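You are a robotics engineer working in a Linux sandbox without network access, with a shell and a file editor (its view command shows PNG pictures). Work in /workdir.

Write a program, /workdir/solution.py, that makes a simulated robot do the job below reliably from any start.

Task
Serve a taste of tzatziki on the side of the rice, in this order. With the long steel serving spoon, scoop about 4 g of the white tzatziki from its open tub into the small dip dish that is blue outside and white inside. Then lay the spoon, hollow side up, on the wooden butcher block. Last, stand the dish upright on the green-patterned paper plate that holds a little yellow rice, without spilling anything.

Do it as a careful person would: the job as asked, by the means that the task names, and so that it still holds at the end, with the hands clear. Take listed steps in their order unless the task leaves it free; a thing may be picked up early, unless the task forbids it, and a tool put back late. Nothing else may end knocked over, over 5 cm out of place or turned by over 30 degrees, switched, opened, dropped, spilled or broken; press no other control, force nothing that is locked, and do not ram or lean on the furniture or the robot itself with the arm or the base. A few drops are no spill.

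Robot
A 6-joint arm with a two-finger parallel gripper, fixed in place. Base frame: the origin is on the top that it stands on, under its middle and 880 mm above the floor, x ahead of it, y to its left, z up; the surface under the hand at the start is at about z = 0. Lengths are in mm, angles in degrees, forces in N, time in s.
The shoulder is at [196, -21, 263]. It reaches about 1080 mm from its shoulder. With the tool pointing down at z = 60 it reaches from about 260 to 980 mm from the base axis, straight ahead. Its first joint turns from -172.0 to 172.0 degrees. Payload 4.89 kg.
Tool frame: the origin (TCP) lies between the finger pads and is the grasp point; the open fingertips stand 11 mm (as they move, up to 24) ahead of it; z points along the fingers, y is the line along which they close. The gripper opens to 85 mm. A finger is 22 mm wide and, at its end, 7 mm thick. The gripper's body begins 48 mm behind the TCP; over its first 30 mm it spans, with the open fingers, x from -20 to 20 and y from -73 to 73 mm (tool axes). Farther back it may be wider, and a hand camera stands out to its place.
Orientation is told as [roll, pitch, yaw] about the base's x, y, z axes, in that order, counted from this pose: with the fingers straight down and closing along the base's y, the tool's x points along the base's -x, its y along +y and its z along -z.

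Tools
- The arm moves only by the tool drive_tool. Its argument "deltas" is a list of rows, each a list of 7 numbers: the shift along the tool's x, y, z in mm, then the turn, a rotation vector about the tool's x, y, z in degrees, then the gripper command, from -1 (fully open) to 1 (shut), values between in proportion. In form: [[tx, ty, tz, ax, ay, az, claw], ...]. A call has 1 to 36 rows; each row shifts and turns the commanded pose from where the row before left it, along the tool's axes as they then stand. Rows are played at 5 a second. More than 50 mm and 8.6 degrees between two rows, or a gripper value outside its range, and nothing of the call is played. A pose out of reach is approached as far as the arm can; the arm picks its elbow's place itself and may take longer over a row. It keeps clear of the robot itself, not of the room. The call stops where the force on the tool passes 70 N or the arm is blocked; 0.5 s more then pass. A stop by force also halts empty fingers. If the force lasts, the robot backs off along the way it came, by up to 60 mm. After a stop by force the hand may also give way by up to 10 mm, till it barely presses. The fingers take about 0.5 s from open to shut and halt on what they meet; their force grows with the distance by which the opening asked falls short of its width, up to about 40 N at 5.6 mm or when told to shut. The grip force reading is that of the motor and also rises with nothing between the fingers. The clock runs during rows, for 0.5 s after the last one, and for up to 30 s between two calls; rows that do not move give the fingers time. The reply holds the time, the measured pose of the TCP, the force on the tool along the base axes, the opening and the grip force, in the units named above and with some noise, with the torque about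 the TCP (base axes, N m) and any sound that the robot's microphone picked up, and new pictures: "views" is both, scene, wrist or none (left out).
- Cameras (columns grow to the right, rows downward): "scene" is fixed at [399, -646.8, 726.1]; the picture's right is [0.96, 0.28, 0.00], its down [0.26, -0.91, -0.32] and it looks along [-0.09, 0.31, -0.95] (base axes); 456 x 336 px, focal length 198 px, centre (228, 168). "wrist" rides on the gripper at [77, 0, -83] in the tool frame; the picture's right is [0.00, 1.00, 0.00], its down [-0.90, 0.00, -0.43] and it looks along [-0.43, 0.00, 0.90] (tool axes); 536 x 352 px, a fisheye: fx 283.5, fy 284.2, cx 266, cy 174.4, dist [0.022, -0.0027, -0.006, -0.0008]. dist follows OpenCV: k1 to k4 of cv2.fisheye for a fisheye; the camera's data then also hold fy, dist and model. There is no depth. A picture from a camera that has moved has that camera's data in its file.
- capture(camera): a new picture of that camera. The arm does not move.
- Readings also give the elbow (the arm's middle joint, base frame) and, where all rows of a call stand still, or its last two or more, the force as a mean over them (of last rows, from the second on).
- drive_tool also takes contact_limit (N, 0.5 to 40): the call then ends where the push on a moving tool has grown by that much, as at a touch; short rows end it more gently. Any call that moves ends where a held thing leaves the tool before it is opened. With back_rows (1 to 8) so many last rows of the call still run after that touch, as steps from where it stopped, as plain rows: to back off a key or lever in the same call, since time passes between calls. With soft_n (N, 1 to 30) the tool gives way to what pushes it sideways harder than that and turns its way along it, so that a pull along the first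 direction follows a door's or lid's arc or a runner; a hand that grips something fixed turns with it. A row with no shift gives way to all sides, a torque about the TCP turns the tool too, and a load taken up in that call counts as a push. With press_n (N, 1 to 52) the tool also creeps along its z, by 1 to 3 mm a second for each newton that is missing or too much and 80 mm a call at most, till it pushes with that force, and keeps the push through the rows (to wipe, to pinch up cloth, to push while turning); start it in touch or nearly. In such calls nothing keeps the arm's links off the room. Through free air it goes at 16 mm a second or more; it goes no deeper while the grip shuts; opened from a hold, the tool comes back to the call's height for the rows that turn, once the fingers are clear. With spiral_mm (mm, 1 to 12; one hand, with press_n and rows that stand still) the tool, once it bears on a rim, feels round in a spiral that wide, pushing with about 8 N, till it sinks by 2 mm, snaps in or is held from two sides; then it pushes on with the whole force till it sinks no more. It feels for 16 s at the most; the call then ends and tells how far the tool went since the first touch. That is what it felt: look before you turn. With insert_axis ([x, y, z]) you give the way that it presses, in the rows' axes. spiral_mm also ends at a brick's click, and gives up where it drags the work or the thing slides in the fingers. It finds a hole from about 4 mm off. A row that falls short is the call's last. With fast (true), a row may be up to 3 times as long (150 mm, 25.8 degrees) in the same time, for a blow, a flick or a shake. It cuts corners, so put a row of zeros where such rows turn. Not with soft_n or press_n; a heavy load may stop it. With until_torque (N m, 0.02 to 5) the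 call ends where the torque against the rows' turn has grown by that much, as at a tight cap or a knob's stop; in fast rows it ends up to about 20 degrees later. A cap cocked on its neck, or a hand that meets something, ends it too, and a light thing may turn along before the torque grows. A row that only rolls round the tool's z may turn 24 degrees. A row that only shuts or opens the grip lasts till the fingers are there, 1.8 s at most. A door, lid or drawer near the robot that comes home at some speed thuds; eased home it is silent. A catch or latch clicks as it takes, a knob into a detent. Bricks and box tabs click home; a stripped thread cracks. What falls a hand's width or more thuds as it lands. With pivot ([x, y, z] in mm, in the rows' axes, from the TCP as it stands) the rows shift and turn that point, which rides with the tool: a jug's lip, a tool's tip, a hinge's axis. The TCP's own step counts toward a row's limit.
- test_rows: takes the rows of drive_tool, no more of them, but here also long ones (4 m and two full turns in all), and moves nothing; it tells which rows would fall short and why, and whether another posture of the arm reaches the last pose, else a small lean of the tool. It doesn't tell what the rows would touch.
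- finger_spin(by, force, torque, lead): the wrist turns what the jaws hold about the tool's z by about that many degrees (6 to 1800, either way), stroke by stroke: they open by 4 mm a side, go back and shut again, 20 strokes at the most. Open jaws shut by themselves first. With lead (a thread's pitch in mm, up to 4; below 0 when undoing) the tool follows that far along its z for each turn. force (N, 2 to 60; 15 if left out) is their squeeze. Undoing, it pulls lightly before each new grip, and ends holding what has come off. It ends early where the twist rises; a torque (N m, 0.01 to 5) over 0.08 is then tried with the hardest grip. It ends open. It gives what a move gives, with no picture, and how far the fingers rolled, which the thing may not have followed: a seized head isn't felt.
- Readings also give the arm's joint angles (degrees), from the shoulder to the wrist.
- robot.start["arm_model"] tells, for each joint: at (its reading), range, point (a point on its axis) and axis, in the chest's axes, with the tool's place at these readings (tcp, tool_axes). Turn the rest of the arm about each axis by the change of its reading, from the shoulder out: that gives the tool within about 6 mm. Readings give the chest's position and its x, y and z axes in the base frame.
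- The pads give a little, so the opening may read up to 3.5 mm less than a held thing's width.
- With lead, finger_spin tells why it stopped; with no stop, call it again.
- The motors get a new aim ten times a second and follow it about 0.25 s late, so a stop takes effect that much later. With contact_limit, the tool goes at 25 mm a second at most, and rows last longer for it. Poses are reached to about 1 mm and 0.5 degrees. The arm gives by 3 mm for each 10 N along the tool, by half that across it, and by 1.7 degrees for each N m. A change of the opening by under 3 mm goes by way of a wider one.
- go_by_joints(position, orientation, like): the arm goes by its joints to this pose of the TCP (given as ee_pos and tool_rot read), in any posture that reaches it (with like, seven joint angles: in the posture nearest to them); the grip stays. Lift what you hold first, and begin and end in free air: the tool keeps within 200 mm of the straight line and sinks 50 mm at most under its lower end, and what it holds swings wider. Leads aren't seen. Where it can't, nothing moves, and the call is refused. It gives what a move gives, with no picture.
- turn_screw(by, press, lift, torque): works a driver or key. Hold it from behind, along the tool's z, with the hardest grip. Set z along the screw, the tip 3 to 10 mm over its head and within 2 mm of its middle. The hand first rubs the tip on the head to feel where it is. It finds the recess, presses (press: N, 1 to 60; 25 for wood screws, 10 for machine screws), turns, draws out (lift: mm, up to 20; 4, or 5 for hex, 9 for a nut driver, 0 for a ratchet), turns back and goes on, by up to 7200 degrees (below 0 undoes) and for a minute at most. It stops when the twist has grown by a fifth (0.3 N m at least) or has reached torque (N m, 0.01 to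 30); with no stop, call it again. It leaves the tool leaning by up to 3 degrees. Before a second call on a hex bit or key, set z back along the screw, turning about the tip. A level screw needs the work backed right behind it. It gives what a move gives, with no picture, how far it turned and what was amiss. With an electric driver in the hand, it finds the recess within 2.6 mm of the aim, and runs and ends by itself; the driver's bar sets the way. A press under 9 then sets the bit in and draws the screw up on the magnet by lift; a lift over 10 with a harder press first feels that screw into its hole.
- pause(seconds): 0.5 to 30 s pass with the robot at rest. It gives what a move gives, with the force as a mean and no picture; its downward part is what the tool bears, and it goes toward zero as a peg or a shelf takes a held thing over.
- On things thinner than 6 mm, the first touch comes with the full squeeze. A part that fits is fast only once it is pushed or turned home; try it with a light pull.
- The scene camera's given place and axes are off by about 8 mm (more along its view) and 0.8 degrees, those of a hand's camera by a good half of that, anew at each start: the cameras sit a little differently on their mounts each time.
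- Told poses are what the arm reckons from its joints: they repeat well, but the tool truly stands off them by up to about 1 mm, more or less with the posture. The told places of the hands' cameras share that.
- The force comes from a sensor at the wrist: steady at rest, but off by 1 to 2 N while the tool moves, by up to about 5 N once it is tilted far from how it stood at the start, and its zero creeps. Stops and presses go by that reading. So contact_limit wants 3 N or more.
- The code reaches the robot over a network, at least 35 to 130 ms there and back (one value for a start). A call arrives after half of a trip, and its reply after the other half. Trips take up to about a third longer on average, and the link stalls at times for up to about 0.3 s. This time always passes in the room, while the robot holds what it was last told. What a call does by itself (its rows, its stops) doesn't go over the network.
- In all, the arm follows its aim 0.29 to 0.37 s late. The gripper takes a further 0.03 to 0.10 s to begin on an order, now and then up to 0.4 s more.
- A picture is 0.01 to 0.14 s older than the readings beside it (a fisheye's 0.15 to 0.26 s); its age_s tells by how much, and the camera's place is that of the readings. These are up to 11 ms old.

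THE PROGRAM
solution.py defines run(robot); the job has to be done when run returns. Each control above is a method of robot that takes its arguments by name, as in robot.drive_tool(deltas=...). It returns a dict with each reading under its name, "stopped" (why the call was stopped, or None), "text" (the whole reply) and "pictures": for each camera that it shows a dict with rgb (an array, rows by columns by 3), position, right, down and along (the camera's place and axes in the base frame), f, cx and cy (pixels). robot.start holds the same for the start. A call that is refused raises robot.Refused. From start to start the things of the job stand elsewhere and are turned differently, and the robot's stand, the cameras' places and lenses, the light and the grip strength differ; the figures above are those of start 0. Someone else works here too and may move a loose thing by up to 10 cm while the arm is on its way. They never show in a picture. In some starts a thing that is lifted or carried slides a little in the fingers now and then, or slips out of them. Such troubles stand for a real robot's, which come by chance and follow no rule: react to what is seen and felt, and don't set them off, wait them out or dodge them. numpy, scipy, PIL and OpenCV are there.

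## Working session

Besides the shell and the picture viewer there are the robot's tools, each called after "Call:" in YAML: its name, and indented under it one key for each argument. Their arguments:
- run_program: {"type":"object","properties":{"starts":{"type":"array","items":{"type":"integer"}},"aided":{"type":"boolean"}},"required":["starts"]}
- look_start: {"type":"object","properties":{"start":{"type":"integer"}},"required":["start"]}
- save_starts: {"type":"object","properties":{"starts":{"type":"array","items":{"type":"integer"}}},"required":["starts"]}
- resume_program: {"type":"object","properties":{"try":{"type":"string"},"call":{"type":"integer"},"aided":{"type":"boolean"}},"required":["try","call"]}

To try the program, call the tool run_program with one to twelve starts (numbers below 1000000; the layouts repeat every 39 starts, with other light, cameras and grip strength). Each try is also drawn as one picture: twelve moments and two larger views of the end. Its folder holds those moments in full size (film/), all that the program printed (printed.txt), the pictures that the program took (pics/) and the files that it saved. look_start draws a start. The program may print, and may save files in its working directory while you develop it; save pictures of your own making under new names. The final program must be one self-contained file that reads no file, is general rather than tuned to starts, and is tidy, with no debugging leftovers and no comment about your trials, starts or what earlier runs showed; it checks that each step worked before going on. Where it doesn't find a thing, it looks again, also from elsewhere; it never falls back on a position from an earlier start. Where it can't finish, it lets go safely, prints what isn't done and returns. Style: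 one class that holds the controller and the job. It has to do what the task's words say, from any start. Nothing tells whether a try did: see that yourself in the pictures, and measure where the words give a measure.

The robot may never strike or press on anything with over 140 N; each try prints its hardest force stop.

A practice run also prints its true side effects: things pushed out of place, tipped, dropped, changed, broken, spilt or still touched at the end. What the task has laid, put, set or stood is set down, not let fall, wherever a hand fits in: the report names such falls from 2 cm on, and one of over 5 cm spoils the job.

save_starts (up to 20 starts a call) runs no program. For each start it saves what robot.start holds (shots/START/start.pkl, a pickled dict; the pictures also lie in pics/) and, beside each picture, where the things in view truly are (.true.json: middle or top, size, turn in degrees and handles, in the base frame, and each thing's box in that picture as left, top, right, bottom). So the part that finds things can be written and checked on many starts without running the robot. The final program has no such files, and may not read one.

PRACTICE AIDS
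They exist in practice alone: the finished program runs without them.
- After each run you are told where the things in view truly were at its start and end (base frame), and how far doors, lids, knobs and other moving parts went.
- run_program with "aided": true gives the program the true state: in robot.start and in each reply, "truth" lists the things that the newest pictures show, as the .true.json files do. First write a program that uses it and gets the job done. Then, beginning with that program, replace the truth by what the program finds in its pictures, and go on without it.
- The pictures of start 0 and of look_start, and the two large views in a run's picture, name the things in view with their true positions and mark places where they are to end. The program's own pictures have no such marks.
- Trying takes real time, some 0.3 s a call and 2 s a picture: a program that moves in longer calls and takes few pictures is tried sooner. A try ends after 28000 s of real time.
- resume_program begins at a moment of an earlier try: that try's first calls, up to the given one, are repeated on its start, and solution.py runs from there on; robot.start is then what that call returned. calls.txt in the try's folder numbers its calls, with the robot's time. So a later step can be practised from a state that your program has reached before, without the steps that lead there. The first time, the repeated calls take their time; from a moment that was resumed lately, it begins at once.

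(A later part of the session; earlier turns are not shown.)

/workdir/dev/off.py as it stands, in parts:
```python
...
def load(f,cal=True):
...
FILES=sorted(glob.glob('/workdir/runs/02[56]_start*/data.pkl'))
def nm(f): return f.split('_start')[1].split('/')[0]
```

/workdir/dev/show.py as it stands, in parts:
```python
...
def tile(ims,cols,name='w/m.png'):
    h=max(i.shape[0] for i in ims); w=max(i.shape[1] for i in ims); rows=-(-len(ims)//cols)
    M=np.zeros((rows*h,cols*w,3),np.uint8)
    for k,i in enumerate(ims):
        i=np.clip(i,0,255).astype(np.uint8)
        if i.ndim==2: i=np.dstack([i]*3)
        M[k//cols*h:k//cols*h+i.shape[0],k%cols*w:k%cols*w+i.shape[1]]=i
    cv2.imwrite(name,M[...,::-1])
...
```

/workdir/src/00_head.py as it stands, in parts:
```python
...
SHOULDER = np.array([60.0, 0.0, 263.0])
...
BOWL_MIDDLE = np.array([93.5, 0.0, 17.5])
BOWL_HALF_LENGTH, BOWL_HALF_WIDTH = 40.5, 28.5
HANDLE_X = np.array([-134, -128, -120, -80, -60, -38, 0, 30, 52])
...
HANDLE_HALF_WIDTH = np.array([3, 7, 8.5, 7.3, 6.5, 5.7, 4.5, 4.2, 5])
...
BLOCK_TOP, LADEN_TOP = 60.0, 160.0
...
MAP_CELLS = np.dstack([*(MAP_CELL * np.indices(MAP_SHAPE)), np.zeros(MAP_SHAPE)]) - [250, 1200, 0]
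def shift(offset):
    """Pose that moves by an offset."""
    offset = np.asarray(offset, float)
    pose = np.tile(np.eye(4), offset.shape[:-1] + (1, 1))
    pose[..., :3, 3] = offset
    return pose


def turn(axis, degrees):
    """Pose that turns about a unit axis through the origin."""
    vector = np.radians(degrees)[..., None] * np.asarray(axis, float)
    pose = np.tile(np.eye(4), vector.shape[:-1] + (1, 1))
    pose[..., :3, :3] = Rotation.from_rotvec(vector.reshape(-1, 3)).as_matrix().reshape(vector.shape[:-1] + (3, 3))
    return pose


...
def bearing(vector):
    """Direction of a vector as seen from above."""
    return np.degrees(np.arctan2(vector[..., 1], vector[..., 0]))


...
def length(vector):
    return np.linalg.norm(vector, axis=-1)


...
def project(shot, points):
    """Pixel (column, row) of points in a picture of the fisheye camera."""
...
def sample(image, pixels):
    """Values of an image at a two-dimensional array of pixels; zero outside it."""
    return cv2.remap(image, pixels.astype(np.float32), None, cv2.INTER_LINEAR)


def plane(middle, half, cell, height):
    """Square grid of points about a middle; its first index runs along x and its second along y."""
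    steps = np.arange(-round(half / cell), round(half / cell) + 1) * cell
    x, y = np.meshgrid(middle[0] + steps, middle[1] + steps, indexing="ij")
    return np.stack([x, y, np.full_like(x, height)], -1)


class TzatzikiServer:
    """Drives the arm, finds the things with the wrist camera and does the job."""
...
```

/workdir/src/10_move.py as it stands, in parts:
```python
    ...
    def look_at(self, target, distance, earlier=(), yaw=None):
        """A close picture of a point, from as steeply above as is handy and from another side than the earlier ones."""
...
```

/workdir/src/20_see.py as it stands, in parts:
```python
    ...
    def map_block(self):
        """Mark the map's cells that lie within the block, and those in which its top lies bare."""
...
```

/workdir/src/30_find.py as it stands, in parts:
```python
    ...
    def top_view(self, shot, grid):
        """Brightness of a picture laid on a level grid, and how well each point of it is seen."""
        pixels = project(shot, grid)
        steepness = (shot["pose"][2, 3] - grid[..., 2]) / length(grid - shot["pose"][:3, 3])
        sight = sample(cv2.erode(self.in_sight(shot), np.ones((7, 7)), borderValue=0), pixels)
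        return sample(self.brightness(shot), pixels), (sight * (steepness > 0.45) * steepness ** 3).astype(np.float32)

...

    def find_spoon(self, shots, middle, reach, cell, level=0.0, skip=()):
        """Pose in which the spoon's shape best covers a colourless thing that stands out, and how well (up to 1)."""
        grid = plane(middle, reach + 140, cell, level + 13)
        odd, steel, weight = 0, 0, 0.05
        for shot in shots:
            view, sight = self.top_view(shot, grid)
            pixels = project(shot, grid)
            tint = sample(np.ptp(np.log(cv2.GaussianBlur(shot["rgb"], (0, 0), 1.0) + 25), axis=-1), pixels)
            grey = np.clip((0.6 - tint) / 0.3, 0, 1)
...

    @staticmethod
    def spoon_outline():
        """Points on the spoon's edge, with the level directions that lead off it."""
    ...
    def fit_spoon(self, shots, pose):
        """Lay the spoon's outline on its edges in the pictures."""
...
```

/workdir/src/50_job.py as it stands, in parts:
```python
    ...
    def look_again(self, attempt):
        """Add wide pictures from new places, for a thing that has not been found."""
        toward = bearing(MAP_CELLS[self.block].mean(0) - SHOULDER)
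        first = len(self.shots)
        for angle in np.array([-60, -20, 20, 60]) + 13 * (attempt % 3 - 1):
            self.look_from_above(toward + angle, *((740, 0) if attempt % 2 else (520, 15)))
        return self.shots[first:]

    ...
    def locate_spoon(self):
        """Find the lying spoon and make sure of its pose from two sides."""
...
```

```bash
cd /workdir; cat src/50_job.py dev/trace.py dev/off.py dev/build.sh
```

```text
    # ---------------------------------------------------------------- finding the things

    def survey(self):
        """Look over the table, calibrate the camera on the block, and map what stands where."""
        side = 1 if bearing(self.pose[:3, 3] - SHOULDER) < 0 else -1
        self.shots = []
        for angle in (-62, 0, 62):
            self.look_from_above(side * angle, 490, 15)
        for angle in (31, -31, 100, -85):
            if self.map_block():
                break
            self.look_from_above(angle, 700)
        if not self.map_block():
            raise RuntimeError("the butcher block is not to be seen")
        toward = bearing(MAP_CELLS[self.block].mean(0) - SHOULDER)
        for angle in (36, 0, -36):
            self.look_from_above(toward + side * angle, 760)
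        self.map_block()
        middle = MAP_CELLS.reshape(-1, 3)[ndimage.distance_transform_edt(self.free_wood).argmax()] + BLOCK_TOP * Z
        close = []
        for yaw, distance in ((-100, 290), (-35, 230), (35, 300), (100, 250)):
            close.append(self.look_at(middle, distance, close[-2:], bearing(middle - SHOULDER) + yaw))
        if not self.fit_camera(close, middle):
            raise RuntimeError("the block's grain is not to be made out")
        self.shots += close
        self.map_block()
        self.map_heights()
        self.map_room()

    def look_again(self, attempt):
        """Add wide pictures from new places, for a thing that has not been found."""
        toward = bearing(MAP_CELLS[self.block].mean(0) - SHOULDER)
        first = len(self.shots)
        for angle in np.array([-60, -20, 20, 60]) + 13 * (attempt % 3 - 1):
            self.look_from_above(toward + angle, *((740, 0) if attempt % 2 else (520, 15)))
        return self.shots[first:]

    def locate(self, name):
        """Find the tub, the dish or the plate, make sure of it from two sides, and return those pictures."""
        radius, top = RIMS[name]
        wide, guess, skip = self.shots, self.where.get(name), []
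        for attempt in range(6):
            if guess is None:
                guess = self.find_rim(name, wide, MAP_CELLS[self.block].mean(0), 800, 3.0, skip)[0]
            shots, middle = [], guess
            for _ in range(2):
                shots.append(self.look_at(middle + top * Z, 200 + radius, shots))
                middle, score = self.find_rim(name, shots[-1:], middle, 130, 1.5)
            middle, score = self.find_rim(name, shots, middle, 20, 1.5)
            if score > 0.4:
                self.where[name] = self.fit_rim(name, shots, middle)
                return shots
            skip.append(guess)
            guess = None
            if attempt % 2 == 0:
                wide = self.look_again(attempt // 2)
        raise RuntimeError(f"the {name} is not to be found")

    def track(self, name, shot):
        """Update a round thing's place from one picture; tell how far it has moved."""
        before = self.where[name]
        middle, score = self.find_rim(name, [shot], before, 12, 1.5)
        if score < 0.3:
            middle, score = self.find_rim(name, [shot], before, 130, 1.5)
        if score < 0.3:
            self.locate(name)
            return np.inf
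        self.where[name] = self.fit_rim(name, [shot], middle)
        self.dbg = score
        return length(self.where[name] - before)

    def locate_spoon(self):
        """Find the lying spoon and make sure of its pose from two sides."""
        wide, guess, skip = self.shots, self.spoon, []
        for attempt in range(8):
            if guess is None:
                middle = MAP_CELLS[self.block].mean(0)
                guess = max(self.find_spoon(wide, middle, 850, 5.0, 0.0, skip),
                            self.find_spoon(wide, middle, 300, 5.0, BLOCK_TOP, skip), key=lambda found: found[1])[0]
            shots, pose, level = [], guess, guess[2, 3]
            for _ in range(2):
                shots.append(self.look_at(pose[:3, 3] + 12 * Z, 300, shots))
                pose, cover = self.find_spoon(shots, pose[:3, 3], 130, 3.0, level)
            pose, edges = self.fit_spoon(shots, pose)
            self.dbg = (cover, edges)
            if cover > 0.25 and edges > 0.33:
                self.spoon = pose
                self.shots += shots
                return
            skip.append(guess[:3, 3])
            guess = None
            if attempt % 3 == 1 or self.spoon is not None:
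                wide, self.spoon = self.look_again(attempt), None
        raise RuntimeError("the spoon is not to be found")

    def spoon_stays(self, shot):
        """Whether the spoon still lies where it was found."""
        pose, edges = self.fit_spoon([shot], self.spoon)
        self.dbg = (edges, length(pose[:3, 3] - self.spoon[:3, 3]))
        return edges > 0.3 and length(place(pose, SPOON[:, :3]) - place(self.spoon, SPOON[:, :3])).max() < 7

    def remap(self):
        """Carve the map anew and take the things of the job out of it, since their places are known."""
        self.map_heights()
        for name, middle in self.where.items():
            self.erase(middle[None], RIMS[name][0] + 12)
        self.erase(place(self.spoon, np.linspace(-130, 130, 14)[:, None] * X), 48)
        self.map_room()

    # ---------------------------------------------------------------- taking and setting down

    def take(self, name, run, width):
        """From the start of a run, come down with the fingers that far apart, grip and lift."""
        self.set_claw(1 - 2 * width / 85)
        self.follow(run[1], 80, touch=None)
        self.follow(run[2], 25, touch=10)
        self.set_claw(SHUT)
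        self.held, gripped = name, self.pose
        self.check_hold()
        self.follow(shift(20 * Z) @ gripped, 30)
        return gripped

    def set_down(self, run):
        """From the start of a run, lower the held thing until it rests, let go and draw the hand back."""
        self.follow(shift(14 * Z) @ run[2], 70)
        self.follow(shift(-4 * Z) @ run[2], 12, touch=4)
        width, self.held = self.reading["width"], None
        self.set_claw(1 - 2 * (width + (22 if width > 6 else 12)) / 85)
        self.follow(self.pose @ shift(-26 * Z), 40)
        self.rise(60)

    def take_spoon(self):
        """Get the spoon into the hand, held for scooping; move it first if it lies badly for that."""
        for _ in range(6):
            self.locate_spoon()
            self.remap()
            grasps, cost = self.working_grasps()
            runs = self.descents(self.spoon @ grasps)
            direct = cost + self.strain(runs, HAND[2:])
            self.dbg = (cost, direct)
            if direct.min() < cost.min() + 60:
                best, width, better = self.approach(runs, direct), 36, None
                run = runs[best]
            else:
                grasp, width, better = self.plan_fetch(self.spoon, grasps, cost)
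                run = self.descents(self.spoon @ grasp)
                self.approach(run[None], np.zeros(1))
            if not self.spoon_stays(self.shoot()):
                continue
            self.grasp = np.linalg.inv(self.spoon) @ self.take("spoon", run, width)
            if better is None:
                self.rise(50)
                self.refit_grasp(self.shoot())
                return
            run = self.descents(better @ self.grasp)
            run[0] = shift(25 * Z) @ run[2]
            self.approach(run[None, ::2], np.zeros(1), 100, 30)
            self.set_down(run)
            self.spoon = better
        raise RuntimeError("the spoon could not be taken")

    # ---------------------------------------------------------------- the three steps

    def scoop(self, tip_height):
        for _ in range(4):
            self.map_room("tub")
            headings, runs, cost = self.scoop_choices(self.grasp)
            best = self.approach(runs, cost)
            shot = self.shoot()
            self.refit_grasp(shot)
            if self.track("tub", shot) < 10:
                break
        run = self.scoop_runs(self.where["tub"], headings[best], tip_height) @ self.grasp
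        self.follow(run[1], 60)
        self.follow(run[2], 40)
        self.follow(run[3:], 50)
        self.shoot()
        self.wait(8)
        self.shoot()

    def pour(self):
        for _ in range(4):
            self.map_room()
            (headings, sides), runs, cost = self.pour_choices(self.grasp)
            best = self.approach(runs, cost, 110, 25)
            shot = self.shoot()
            self.refit_grasp(shot)
            if self.track("dish", shot) < 10:
                break
        run = self.pour_runs(self.where["dish"], headings[best], sides[best]) @ self.grasp
        self.dbg = (headings[best], sides[best])
        self.follow(run[1:], 45, 25)
        self.wait(6)
        self.follow(run[3::-1], 70, 35)
        self.shoot()
        self.locate("dish")

    def dose(self):
        if self.held != "spoon":
            self.take_spoon()
        self.scoop(29)
        self.pour()

    def lay_spoon(self):
        """Lay the spoon on the bare part of the block and see that it lies there."""
        if self.held != "spoon":
            self.take_spoon()
        self.map_room()
        spoons, runs, cost = self.lay_choices(self.grasp)
        best = self.approach(runs, cost, 150)
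        self.refit_grasp(self.shoot())
        self.set_down(self.descents(spoons[best] @ self.grasp))
        self.spoon = spoons[best]
        self.set_claw(OPEN)
        self.locate_spoon()
        if self.spoon[2, 3] != BLOCK_TOP:
            raise RuntimeError("the spoon is not on the block")

    def stand_dish(self):
        """Pinch the dish's rim, stand it on the plate beside the rice and see that it stands there."""
        rice = self.find_rice(self.locate("plate"), self.where["plate"])
        grasps = self.dish_grasps()
        self.map_room()
        ends = np.array([self.stand_choices(grasp, rice)[-1].min() for grasp in grasps[:2]])
        for _ in range(4):
            self.locate("dish")
            self.map_room("dish")
            runs = self.descents(shift(self.where["dish"]) @ grasps)
            best = self.approach(runs, self.strain(runs, HAND) + np.tile(ends, len(grasps) // 2))
            if self.track("dish", self.shoot()) < 4:
                break
        run = self.descents(shift(self.where["dish"]) @ grasps[best])
        self.grasp = shift(-self.where["dish"]) @ self.take("dish", run, 24)
        self.shoot()
        spots, runs, cost = self.stand_choices(self.grasp, rice)
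        best = self.approach(runs, cost, 110, 25)
        self.shoot()
        self.set_down(runs[best])
        self.set_claw(OPEN)
        self.look_at(spots[best], 260)

    def serve(self):
        self.survey()
        for name in RIMS:
            self.shots += self.locate(name)
        self.dose()
        self.lay_spoon()
        self.stand_dish()


def run(robot):
    TzatzikiServer(robot).serve()


# ---- development only
import functools, pickle, time as _time, traceback
LOG=[]; _depth=[]
def _short(v):
    if isinstance(v,np.ndarray):
        if v.shape==(4,4): return '<%.0f %.0f %.0f|%.0f>'%(*v[:3,3],bearing(v[:3,0]))
        return str(np.round(v,1).tolist()) if v.size<=12 else ''
    if isinstance(v,(tuple,list)): return '('+','.join(_short(x) for x in v[:4])+')'
    if isinstance(v,(float,np.floating)): return '%.2f'%v
    return '' if isinstance(v,dict) or v is None else str(v)
def _wrap(name):
    f=getattr(TzatzikiServer,name)
    @functools.wraps(f)
    def g(self,*a,**k):
        _depth.append(name); self.dbg=None
        try:
            r=f(self,*a,**k)
        except Exception as e:
            print(self.reading['t'],name,'!!',repr(e)[:150],file=_out,flush=True); raise
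        finally: _depth.pop()
        if name=='shoot': LOG.append(dict(tag='/'.join(_depth),t=self.reading['t'],shot={**r,'rgb':r['rgb'].astype(np.uint8)},tool=self.pose,grasp=self.grasp.copy(),where=dict(self.where),spoon=self.spoon,held=self.held))
        else: print(self.reading['t'],' '*len(_depth)+name,_short([x for x in a if isinstance(x,(str,int,float))]),'->',_short(r),_short(self.dbg) if name!='fit_camera' else _short(self.dbg.x),'w',self.reading['width'],(self.reading['stopped'] or '')[:50],file=_out,flush=True)
        self.dbg=None
        return r
    setattr(TzatzikiServer,name,g)
for _n in TRACE: _wrap(_n)
def run(robot):
    global _out
    _out=open('trace.txt','w'); s=TzatzikiServer(robot)
    try: s.serve()
    except Exception: print(traceback.format_exc()[-700:])
    finally:
        pickle.dump(dict(log=LOG,heights=getattr(s,'heights',None),fix=s.camera_fix),open('log.pkl','wb')); _out.close()
import sys,glob,pickle,types,time,numpy as np,cv2
sys.path.insert(0,'/workdir/dev'); from show import tile
np.set_printoptions(suppress=True,linewidth=220,precision=2)
exec(''.join(open(f).read() for f in sorted(glob.glob('/workdir/src/*.py'))))
def load(f,cal=True):
    d=pickle.load(open(f,'rb'))
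    for k in('survey','cal','spoon','tub','dish','plate'):
        for x in d[k]: x['rgb']=x['rgb'].astype(np.float32)
    s=TzatzikiServer(types.SimpleNamespace(start=d['start'])); s.shots=list(d['survey'])
    blk=d['truth']['butcher block']; c=np.array(blk['centre'])+30*Z+place(turn(Z,blk['yaw']),np.array([[120,-130,0.]]))[0]
    if cal:
        s.fit_camera(d['cal'],c)
        for k in('spoon','tub','dish','plate'):
            for x in d[k]: x['pose']=x['told']@s.camera_fix
    return s,d
FILES=sorted(glob.glob('/workdir/runs/02[56]_start*/data.pkl'))
def nm(f): return f.split('_start')[1].split('/')[0]
cd /workdir
(cat src/*.py; echo; echo "TRACE=[n for n in 'shoot fit_camera locate locate_spoon track spoon_stays refit_grasp take set_down take_spoon plan_fetch scoop pour go_by_joints look_again weigh_load weigh_dish dip'.split() if hasattr(TzatzikiServer,n)]"; cat $1 dev/trace.py </dev/null) > solution.py
python -c "import ast;ast.parse(open('solution.py').read())"
```

View /workdir/start0/pics/000_scene.png

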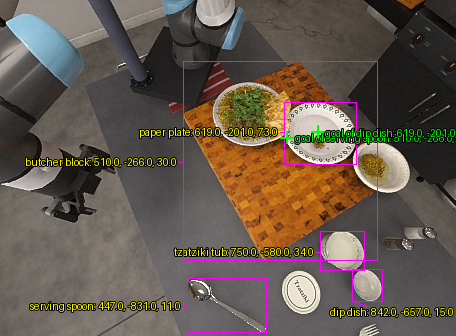

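```bash
cd /workdir; cat /tmp/a.py; cat dev/show.py; ls runs | tail -30; cat shots/2/pics/000_scene.true.json | head -c 2500
```

```text
exec(open('dev/off.py').read())
for f in FILES:
    s,d=load(f); s.shots+=d['cal']; s.map_block(); mid=MAP_CELLS[s.block].mean(0); out='%3s'%nm(f)
    tr=d['spoon_true']; T=shift([*tr['centre'][:2],0])@turn(Z,tr['yaw'])
    P,sc=s.find_spoon(s.shots,mid,850,5.0); P1,sc1=s.find_spoon(s.shots,mid,850,5.0,0,[T[:3,3],T[:3,3]+70*T[:3,0],T[:3,3]-70*T[:3,0],T[:3,3]+140*T[:3,0],T[:3,3]+190*T[:3,0]]); scb=s.find_spoon(s.shots,mid,300,5.0,60.)[1]
    P2,sc2=s.find_spoon(d['spoon'],T[:3,3]+[40,30,0],130,3.0); P3,sc3=s.fit_spoon(d['spoon'],P2)
    Pf,scf=s.find_spoon(d['tub'],np.array(d['tub_true']['centre']),200,3.0); scf2=s.fit_spoon(d['tub'],Pf)[1]
    out+=' err %4.0f %.2f other %.2f blk %.2f close %.2f %.2f err %.1f false %.2f %.2f'%(length(P[:3,3]-T[:3,3]),sc,sc1,scb,sc2,sc3,length(P3[:3,3]-T[:3,3]),scf,scf2)
    s.spoon=T; s.where={k:np.array(d[k+'_true']['centre'])*[1,1,0] for k in RIMS}; s.shots+=d['tub']+d['dish']+d['plate']+d['spoon']; t=time.time(); s.remap()
    G,c=s.working_grasps(); di=c+s.strain(s.descents(T@G),HAND[2:]); out+=' | work %.0f (%d) direct %.0f (%d)'%(c.min(),c.argmin(),di.min(),di.argmin())
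    if di.min()>c.min()+60:
        try: g,w,b=s.plan_fetch(T,G,c); out+=' fetch w%d g%s to %s %.0f'%(w,g[:3,3].round(),(b[:2,3]-T[:2,3]).round(),wrap(bearing(b[:3,0])-tr['yaw']))
        except RuntimeError as e: out+=str(e)
    print(out,round(time.time()-t,1))
import sys,pickle,numpy as np,cv2
def tile(ims,cols,name='w/m.png'):
    h=max(i.shape[0] for i in ims); w=max(i.shape[1] for i in ims); rows=-(-len(ims)//cols)
    M=np.zeros((rows*h,cols*w,3),np.uint8)
    for k,i in enumerate(ims):
        i=np.clip(i,0,255).astype(np.uint8)
        if i.ndim==2: i=np.dstack([i]*3)
        M[k//cols*h:k//cols*h+i.shape[0],k%cols*w:k%cols*w+i.shape[1]]=i
    cv2.imwrite(name,M[...,::-1])
if __name__=='__main__':
    d=pickle.load(open(sys.argv[1],'rb'))
    tile([cv2.resize(s['rgb'],None,fx=.75,fy=.75,interpolation=cv2.INTER_AREA) for k in('survey','cal','spoon','tub','dish','plate') for s in (d[k][:2] if k=='cal' else d[k])],4)
009_start2
010_start2
011_start2
012_start2
013_start2
014_start2
015_start2
016_start2
017_start2
018_start2
019_start2
020_start2
021_start2
022_start2
023_start2
024_start2
025_start1
025_start37
026_start39
026_start40
026_start42
026_start43
026_start48
026_start49
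026_start52
026_start53
026_start58
026_start59
026_start65
026_start73
{"time_s": 0.0, "things": [{"name": "serving spoon", "centre": [582.0, 220.0, 11.0], "size": [268.0, 57.0, 21.0], "yaw": 82.0, "tilt": 0, "foot_top_z": [0.0, 22.0], "handles": [[577.0, 183.0, 10.0]], "box": [189, 193, 217, 244]}, {"name": "tzatziki tub", "centre": [393.0, -134.0, 34.0], "size": [110.0, 110.0, 67.0], "yaw": 83.0, "tilt": 0, "foot_top_z": [0.0, 67.0], "box": [245, 151, 266, 172]}, {"name": "dip dish", "centre": [224.0, -381.0, 15.0], "size": [85.0, 83.0, 30.0], "yaw": 30.0, "tilt": 0, "foot_top_z": [0.0, 30.0], "box": [277, 135, 291, 145]}, {"name": "butcher block", "centre": [801.0, -222.0, 30.0], "size": [602.0, 555.0, 60.0], "yaw": 180.0, "tilt": 0, "foot_top_z": [0.0, 60.0], "box": [114, 116, 242, 189]}, {"name": "paper plate", "centre": [770.0, -345.0, 73.0], "size": [256.0, 256.0, 23.0], "yaw": 180.0, "tilt": 1, "foot_top_z": [58.0, 88.0], "box": [177, 117, 218, 140]}, {"name": "pepper shaker", "centre": [335.0, -340.0, 44.0], "size": [42.0, 42.0, 88.0], "yaw": -150.0, "tilt": 0, "foot_top_z": [0.0, 88.0], "box": [262, 133, 270, 146]}, {"name": "paper bowl", "centre": [564.0, -429.0, 81.0], "size": [179.0, 179.0, 42.0], "yaw": -180.0, "tilt": 0, "foot_top_z": [60.0, 103.0], "box": [218, 114, 246, 131]}, {"name": "salt shaker", "centre": [325.0, -425.0, 44.0], "size": [42.0, 42.0, 88.0], "yaw": 180.0, "tilt": 0, "foot_top_z": [0.0, 88.0], "box": [264, 125, 272, 138]}, {"name": "tzatziki tub lid", "centre": [365.0, 0.0, 5.0], "size": [118.0, 118.0, 10.0], "yaw": 180.0, "tilt": 0, "foot_top_z": [0.0, 10.0], "box": [247, 175, 270, 194]}]}
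```

```bash
cd /workdir; python - <<'E'
import re
s=open('src/30_find.py').read()
a=s.index('    def find_spoon('); b=s.index('    @staticmethod\n    def spoon_outline')
new='''    def spoon_shapes(self, shots, middle, reach, cell, level):
        """Poses in which the spoon's shape covers a colourless thing that stands out, the best first, and how well."""
        grid = plane(middle, reach + 140, cell, level + 13)
        odd, steel, weight = 0, 0, 0.05
        for shot in shots:
            view, sight = self.top_view(shot, grid)
            pixels = project(shot, grid)
            tint = sample(np.ptp(np.log(cv2.GaussianBlur(shot["rgb"], (0, 0), 1.0) + 25), axis=-1), pixels)
            grey = np.clip((0.6 - tint) / 0.3, 0, 1)
            if level:
                unlike = grey
            else:
                ground = cv2.medianBlur((40 * view).astype(np.uint8), 2 * round(55 / cell) + 1) / 40
                unlike = np.maximum(np.clip((np.abs(view - ground) - 0.05) / 0.25, 0, 1), 1 - grey)
            odd, steel, weight = odd + sight * unlike, steel + sight * unlike * grey, weight + sight
        odd, steel = (odd / weight).astype(np.float32), (steel / weight).astype(np.float32)

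        def mean(image, part):
            return cv2.filter2D(image, -1, (part / part.sum()).astype(np.float32), borderType=0)

        covers, yaws = np.zeros(odd.shape), np.zeros(odd.shape)
        for yaw in np.arange(0, 360, cell):
            x, y, _ = np.moveaxis(plane([0, 0], 155, cell, 0) @ turn(Z, yaw)[:3, :3], -1, 0)
            out = np.hypot((x - BOWL_MIDDLE[0]) / BOWL_HALF_LENGTH, y / BOWL_HALF_WIDTH)
            aside = np.abs(y) - np.interp(x, HANDLE_X, HANDLE_HALF_WIDTH)
            bowl = mean(steel, out < 1) - mean(odd, (out > 1.2) & (out < 1.5) & (x > 65))
            handle = (mean(steel, (x > HANDLE_X[0]) & (x < HANDLE_X[-1]) & (aside < 0))
                      - mean(odd, (x > -152) & (x < 42) & (aside < 18) & ((aside > 6) | (x < -140))))
            cover = np.sqrt(np.maximum(bowl, 0) * np.maximum(handle, 0))
            yaws[cover > covers] = yaw
            covers = np.maximum(covers, cover)
        covers *= length(grid[..., :2] - SHOULDER[:2]) < 1180
        peaks = covers == ndimage.maximum_filter(covers, round(50 / cell))
        order = np.argsort(-covers[peaks])
        return shift(grid[peaks][order] - 13 * Z) @ turn(Z, yaws[peaks][order]), covers[peaks][order]

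    def find_spoon(self, shots, middle, reach, cell, level, skip=()):
        """Pose of the thing that is most like the spoon in shape and edges, and how well its edges fit."""
        found = []
        for pose, cover in zip(*self.spoon_shapes(shots, middle, reach, cell, level)):
            if len(found) < 2 * cell and all(length(pose[:3, 3] - spot) > 40 for spot in skip):
                pose, edges = self.fit_spoon(shots, pose)
                found.append((cover * edges ** 2, pose, edges))
        self.dbg = sorted([round(f[0] ** (1 / 3), 2) for f in found])[::-1][:3]
        return max(found, key=lambda entry: entry[0])[1:]

'''
open('src/30_find.py','w').write(s[:a]+new+s[b:])
E
cat > /tmp/a.py <<'E'
exec(open('dev/off.py').read())
for f in FILES:
    s,d=load(f); s.shots+=d['cal']; s.map_block(); mid=MAP_CELLS[s.block].mean(0); out='%3s'%nm(f)
    tr=d['spoon_true']; T=shift([*tr['centre'][:2],0])@turn(Z,tr['yaw']); t=time.time()
    P,sc=s.find_spoon(s.shots,mid,850,5.0,0.); out+=' err %4.0f %.2f %s'%(length(P[:3,3]-T[:3,3]),sc,s.dbg); out+=' %.1fs'%(time.time()-t)
    P,sc=s.find_spoon(s.shots,mid,300,5.0,60.); out+=' blk %.2f %s'%(sc,s.dbg)
    P,sc=s.find_spoon(d['spoon'],T[:3,3]+[40,30,0],130,3.0,0.); out+=' close %4.1f %.2f %s'%(length(P[:3,3]-T[:3,3]),sc,s.dbg)
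    P,sc=s.find_spoon(d['tub'],np.array(d['tub_true']['centre']),200,3.0,0.); out+=' false %4.0f %.2f %s'%(length(P[:3,3]-T[:3,3]),sc,s.dbg)
    print(out.replace('np.float64',''))
E
python /tmp/a.py
```

```text
  1 err    2 0.44 [(0.44), (0.3), (0.29)] 6.9s blk 0.22 [(0.26), (0.22), (0.22)] close  1.3 0.51 [(0.51), (0.21), (0.18)] false  506 0.29 [(0.3), (0.29), (0.28)]
 37 err  523 0.18 [(0.23), (0.2), (0.2)] 7.0s blk 0.24 [(0.29), (0.27), (0.25)] close  0.8 0.48 [(0.53), (0.23), (0.22)] false  845 0.34 [(0.32), (0.31), (0.29)]
 39 err    5 0.35 [(0.37), (0.28), (0.26)] 7.5s blk 0.16 [(0.22), (0.21), (0.18)] close  0.4 0.50 [(0.52), (0.24), (0.21)] false  178 0.41 [(0.35), (0.31), (0.31)]
 40 err    4 0.37 [(0.37), (0.35), (0.27)] 7.5s blk 0.20 [(0.24), (0.16), (0.15)] close  1.3 0.47 [(0.47), (0.2), (0.18)] false  569 0.24 [(0.28), (0.27), (0.27)]
 42 err    7 0.31 [(0.36), (0.25), (0.24)] 7.0s blk 0.20 [(0.27), (0.26), (0.26)] close  3.2 0.51 [(0.53), (0.26), (0.22)] false  654 0.27 [(0.3), (0.28), (0.26)]
 43 err    2 0.22 [(0.27), (0.22), (0.21)] 7.3s blk 0.24 [(0.28), (0.26), (0.15)] close  1.2 0.43 [(0.43), (0.2), (0.19)] false  322 0.25 [(0.3), (0.3), (0.29)]
 48 err    1 0.39 [(0.37), (0.35), (0.28)] 7.7s blk 0.20 [(0.24), (0.16), (0.15)] close  0.8 0.45 [(0.48), (0.15), (0.15)] false  493 0.29 [(0.33), (0.31), (0.26)]
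 49 err    1 0.35 [(0.36), (0.25), (0.24)] 7.4s blk 0.30 [(0.32), (0.18), (0.17)] close  1.3 0.46 [(0.47), (0.24), (0.16)] false  788 0.39 [(0.36), (0.3), (0.25)]
 52 err    3 0.37 [(0.4), (0.37), (0.3)] 7.2s blk 0.27 [(0.29), (0.22), (0.2)] close  1.3 0.51 [(0.5), (0.22), (0.22)] false  449 0.29 [(0.31), (0.29), (0.28)]
 53 err    3 0.38 [(0.4), (0.27), (0.26)] 8.5s blk 0.14 [(0.19), (0.17), (0.16)] close  0.9 0.45 [(0.45), (0.2), (0.17)] false  570 0.31 [(0.31), (0.25), (0.24)]
 58 err    3 0.30 [(0.32), (0.26), (0.25)] 7.9s blk 0.17 [(0.23), (0.19), (0.15)] close  0.3 0.48 [(0.48), (0.27), (0.25)] false  711 0.32 [(0.33), (0.32), (0.29)]
 59 err    1 0.35 [(0.39), (0.36), (0.26)] 6.7s blk 0.29 [(0.3), (0.2), (0.2)] close  3.4 0.51 [(0.54), (0.21), (0.19)] false  349 0.28 [(0.29), (0.28), (0.24)]
 65 err    2 0.47 [(0.52), (0.33), (0.29)] 6.6s blk 0.18 [(0.22), (0.19), (0.19)] close  2.0 0.56 [(0.59), (0.27), (0.25)] false  205 0.25 [(0.29), (0.27), (0.26)]
 73 err    4 0.38 [(0.39), (0.24), (0.22)] 7.5s blk 0.26 [(0.32), (0.17), (0.14)] close  3.0 0.51 [(0.52), (0.28), (0.27)] false  331 0.34 [(0.33), (0.31), (0.31)]
```

```bash
cd /workdir; python - <<'E'
s=open('src/30_find.py').read()
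a=s.index('    def find_spoon('); b=s.index('    @staticmethod\n    def spoon_outline')
new='''    def find_spoon(self, shots, middle, reach, cell, level, skip=()):
        """Pose of the thing that is most like the spoon in shape and edges, and how like it is (up to 1)."""
        found = []
        for pose, cover in zip(*self.spoon_shapes(shots, middle, reach, cell, level)):
            if len(found) < 2 * cell and all(length(pose[:3, 3] - spot) > 40 for spot in skip):
                pose, edges = self.fit_spoon(shots, pose)
                found.append((pose, np.cbrt(cover * edges ** 2)))
        return max(found, key=lambda entry: entry[1])

'''
open('src/30_find.py','w').write(s[:a]+new+s[b:])
s=open('src/50_job.py').read()
a=s.index('    def locate_spoon('); b=s.index('    def spoon_stays')
new='''    def locate_spoon(self):
        """Find the lying spoon and make sure of its pose from two sides."""
        wide, guess, skip = self.shots, self.spoon, []
        for attempt in range(8):
            if guess is None:
                reach, level = (350, BLOCK_TOP) if attempt % 4 == 3 else (850, 0.0)
                guess = self.find_spoon(wide, MAP_CELLS[self.block].mean(0), reach, 5.0, level, skip)[0]
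            shots, pose = [], guess
            for _ in range(2):
                shots.append(self.look_at(pose[:3, 3] + 12 * Z, 300, shots))
                pose, likeness = self.find_spoon(shots, pose[:3, 3], 130, 3.0, guess[2, 3])
            self.dbg = (pose, likeness)
            if likeness > 0.39:
                self.spoon = pose
                self.shots += shots
                return
            skip.append(guess[:3, 3])
            guess = None
            if attempt % 2 == 0:
                wide = self.look_again(attempt // 2)
        raise RuntimeError("the spoon is not to be found")

'''
open('src/50_job.py','w').write(s[:a]+new+s[b:])
E
sh dev/build.sh
```

```text
(no output)
```

Call:
run_program:
  starts: [2]

```text
start 2: the program ran to its end; ended at 133 s after 79 calls; force stops 0; side effects: none; picture: runs/027_start2/film.png
truly, at the start (base frame, mm): serving spoon middle [582.0, 220.0, 11.0], turned 82.0 degrees; tzatziki tub middle [393.0, -134.0, 34.0], turned 83.0 degrees; dip dish middle [224.0, -381.0, 15.0], turned 30.0 degrees; butcher block middle [801.0, -222.0, 30.0], turned 180.0 degrees; paper plate middle [770.0, -345.0, 73.0], turned 180.0 degrees; pepper shaker middle [335.0, -340.0, 44.0], turned -150.0 degrees; paper bowl middle [564.0, -429.0, 81.0], turned -180.0 degrees; salt shaker middle [325.0, -425.0, 44.0], turned 180.0 degrees; tzatziki tub lid middle [365.0, 0.0, 5.0], turned 180.0 degrees
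truly, at the end (base frame, mm): serving spoon middle [540.0, 258.0, 11.0], turned 91.0 degrees; tzatziki tub middle [393.0, -134.0, 34.0], turned 83.0 degrees; dip dish middle [224.0, -381.0, 15.0], turned 30.0 degrees; butcher block middle [801.0, -222.0, 30.0], turned 180.0 degrees; paper plate middle [770.0, -345.0, 73.0], turned 180.0 degrees; tzatziki tub lid middle [365.0, 0.0, 5.0], turned 180.0 degrees
, line 1005, in serve
    self.dose()
    ~~~~~~~~~^^
  File "solution.py", line 959, in dose
    self.take_spoon()
    ~~~~~~~~~~~~~~~^^
  File "solution.py", line 1032, in g
    r=f(self,*a,**k)
  File "solution.py", line 909, in take_spoon
    self.grasp = np.linalg.inv(self.spoon) @ self.take("spoon", run, width)
                                             ~~~~~~~~~^^^^^^^^^^^^^^^^^^^^^
  File "solution.py", line 1032, in g
    r=f(self,*a,**k)
  File "solution.py", line 878, in take
    self.check_hold()
    ~~~~~~~~~~~~~~~^^
  File "solution.py", line 218, in check_hold
    raise RuntimeError(f"the {name} slipped out of the fingers")
RuntimeError: the spoon slipped out of the fingers
```

```bash
cd /workdir; cat runs/027_start2/trace.txt; tail -12 runs/027_start2/calls.txt | cut -c1-250; ls runs/027_start2 runs/027_start2/pics | head -60
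```

```text
31.4 fit_camera () -> True [-1.7, -4.2, -0.3, 0.1, 0.1, -0.0, 0.0] w 85.2 
46.1 locate (tub) -> (,) 0.69 w 85.2 
58.6 locate (dish) -> (,) 0.01 w 85.2 
67.5 locate (plate) -> (,) -0.01 w 85.2 
103.0   look_again (0) -> (,,,)  w 85.2 
115.5  locate_spoon () ->  (<582 220 0|82>,0.48) w 85.2 
125.4  spoon_stays () -> True (0.52,0.93) w 85.2 
132.5 take !! RuntimeError('the spoon slipped out of the fingers')
132.5 take_spoon !! RuntimeError('the spoon slipped out of the fingers')
68 111.3 s drive_tool
69 111.3 s capture
70 113.4 s test_rows
71 115.5 s drive_tool
72 115.5 s capture
73 122.1 s test_rows
74 125.4 s drive_tool
75 125.5 s capture
76 127.2 s drive_tool
77 129.1 s drive_tool
78 131.0 s drive_tool
79 132.5 s drive_tool
runs/027_start2:
calls.txt
film
film.png
log.pkl
pics
printed.txt
solution.py
trace.txt

runs/027_start2/pics:
000_scene.json
000_scene.png
000_wrist.json
000_wrist.png
003_wrist.json
003_wrist.png
007_wrist.json
007_wrist.png
010_wrist.json
010_wrist.png
014_wrist.json
014_wrist.png
017_wrist.json
017_wrist.png
021_wrist.json
021_wrist.png
024_wrist.json
024_wrist.png
028_wrist.json
028_wrist.png
031_wrist.json
031_wrist.png
035_wrist.json
035_wrist.png
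040_wrist.json
040_wrist.png
043_wrist.json
043_wrist.png
047_wrist.json
047_wrist.png
051_wrist.json
051_wrist.png
055_wrist.json
055_wrist.png
058_wrist.json
058_wrist.png
062_wrist.json
062_wrist.png
066_wrist.json
066_wrist.png
070_wrist.json
070_wrist.png
073_wrist.json
073_wrist.png
077_wrist.json
077_wrist.png
080_wrist.json
080_wrist.png
084_wrist.json
```

View /workdir/runs/027_start2/film.png

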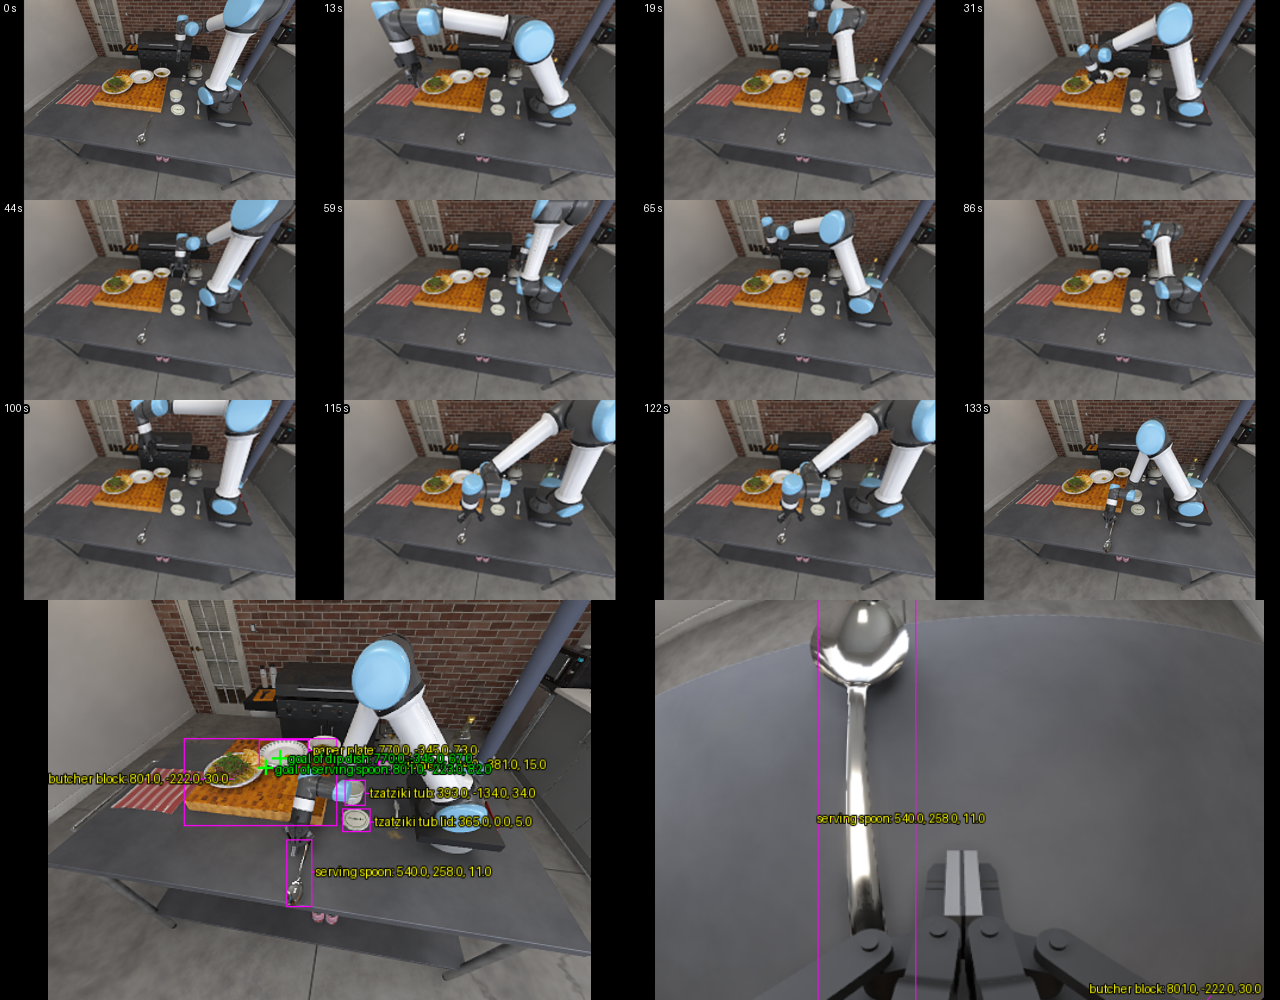

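```bash
cd /workdir; cat >> dev/off.py <<'E'
def runlog(r):
    f=glob.glob('/workdir/runs/'+r+'*/log.pkl')[0]; d=pickle.load(open(f,'rb'))
    for e in d['log']:
        e['shot']['rgb']=e['shot']['rgb'].astype(np.float32); e['shot']['pose']=e['shot']['told']@d['fix']
    s=TzatzikiServer(types.SimpleNamespace(start={})); s.camera_fix=d['fix']
    return s,d['log'],d
def sheet(L,cols=4,k=.6,crop=None):
    ims=[]
    for e in L:
        im=e['shot']['rgb'].clip(0,255).astype(np.uint8)
        if crop: im=im[crop[1]:crop[3],crop[0]:crop[2]]
        im=cv2.resize(im,None,fx=k,fy=k,interpolation=cv2.INTER_AREA if k<1 else cv2.INTER_CUBIC); cv2.putText(im,'%.0f %s'%(e['t'],e['tag'][-26:]),(2,12),0,.4,(255,255,0),1); ims.append(im)
    tile(ims,cols)
E
cat > /tmp/a.py <<'E'
exec(open('dev/off.py').read())
s,L,d=runlog('027'); sheet(L[:6]+L[16:],4,.55)
s.shots=[e['shot'] for e in L[:16]]; s.map_block(); mid=MAP_CELLS[s.block].mean(0)
for sh in (s.shots,s.shots[:10],s.shots[:6]):
    P,c=s.spoon_shapes(sh,mid,850,5.,0.)
    for p,k in list(zip(P,c))[:10]:
        q,e=s.fit_spoon(sh,p); print(q[:2,3].round(),round(bearing(q[:3,0])),round(k,2),round(e,2),round(np.cbrt(k*e*e),2),end=' | ')
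    print()
E
python /tmp/a.py
```

```text
[581. 220.] 82 0.45 0.3 0.35 | [ 285. -950.] -138 0.38 0.23 0.27 | [ 353. -898.] -157 0.37 0.34 0.35 | [  208. -1016.] 57 0.33 0.26 0.28 | [ 309. -412.] 169 0.33 0.23 0.26 | [ 305. -367.] -157 0.32 0.2 0.23 | [196. -64.] 82 0.31 0.18 0.22 | [411. -72.] 109 0.31 0.18 0.21 | [204. -21.] -100 0.3 0.21 0.23 | [  136. -1180.] -1 0.29 0.16 0.19 | 
[582. 220.] 82 0.47 0.33 0.37 | [ 285. -950.] -138 0.38 0.23 0.27 | [ 352. -894.] -157 0.37 0.33 0.34 | [  208. -1016.] 57 0.33 0.26 0.28 | [ 298. -347.] -160 0.31 0.15 0.19 | [269. -36.] -131 0.31 0.18 0.22 | [348. -99.] -69 0.29 0.15 0.19 | [202. -55.] -87 0.29 0.21 0.24 | [ 292. -406.] 161 0.29 0.12 0.16 | [  136. -1180.] -1 0.29 0.16 0.19 | 
[582. 220.] 82 0.49 0.34 0.38 | [ 285. -950.] -138 0.38 0.23 0.27 | [ 352. -894.] -157 0.37 0.33 0.34 | [  208. -1016.] 57 0.33 0.26 0.28 | [ 298. -347.] -160 0.31 0.15 0.19 | [ 348. -109.] -72 0.31 0.17 0.2 | [ 292. -406.] 161 0.29 0.12 0.16 | [415. -64.] 108 0.29 0.2 0.23 | [  136. -1180.] -1 0.29 0.16 0.19 | [409. -77.] -93 0.28 0.18 0.21 | 
```

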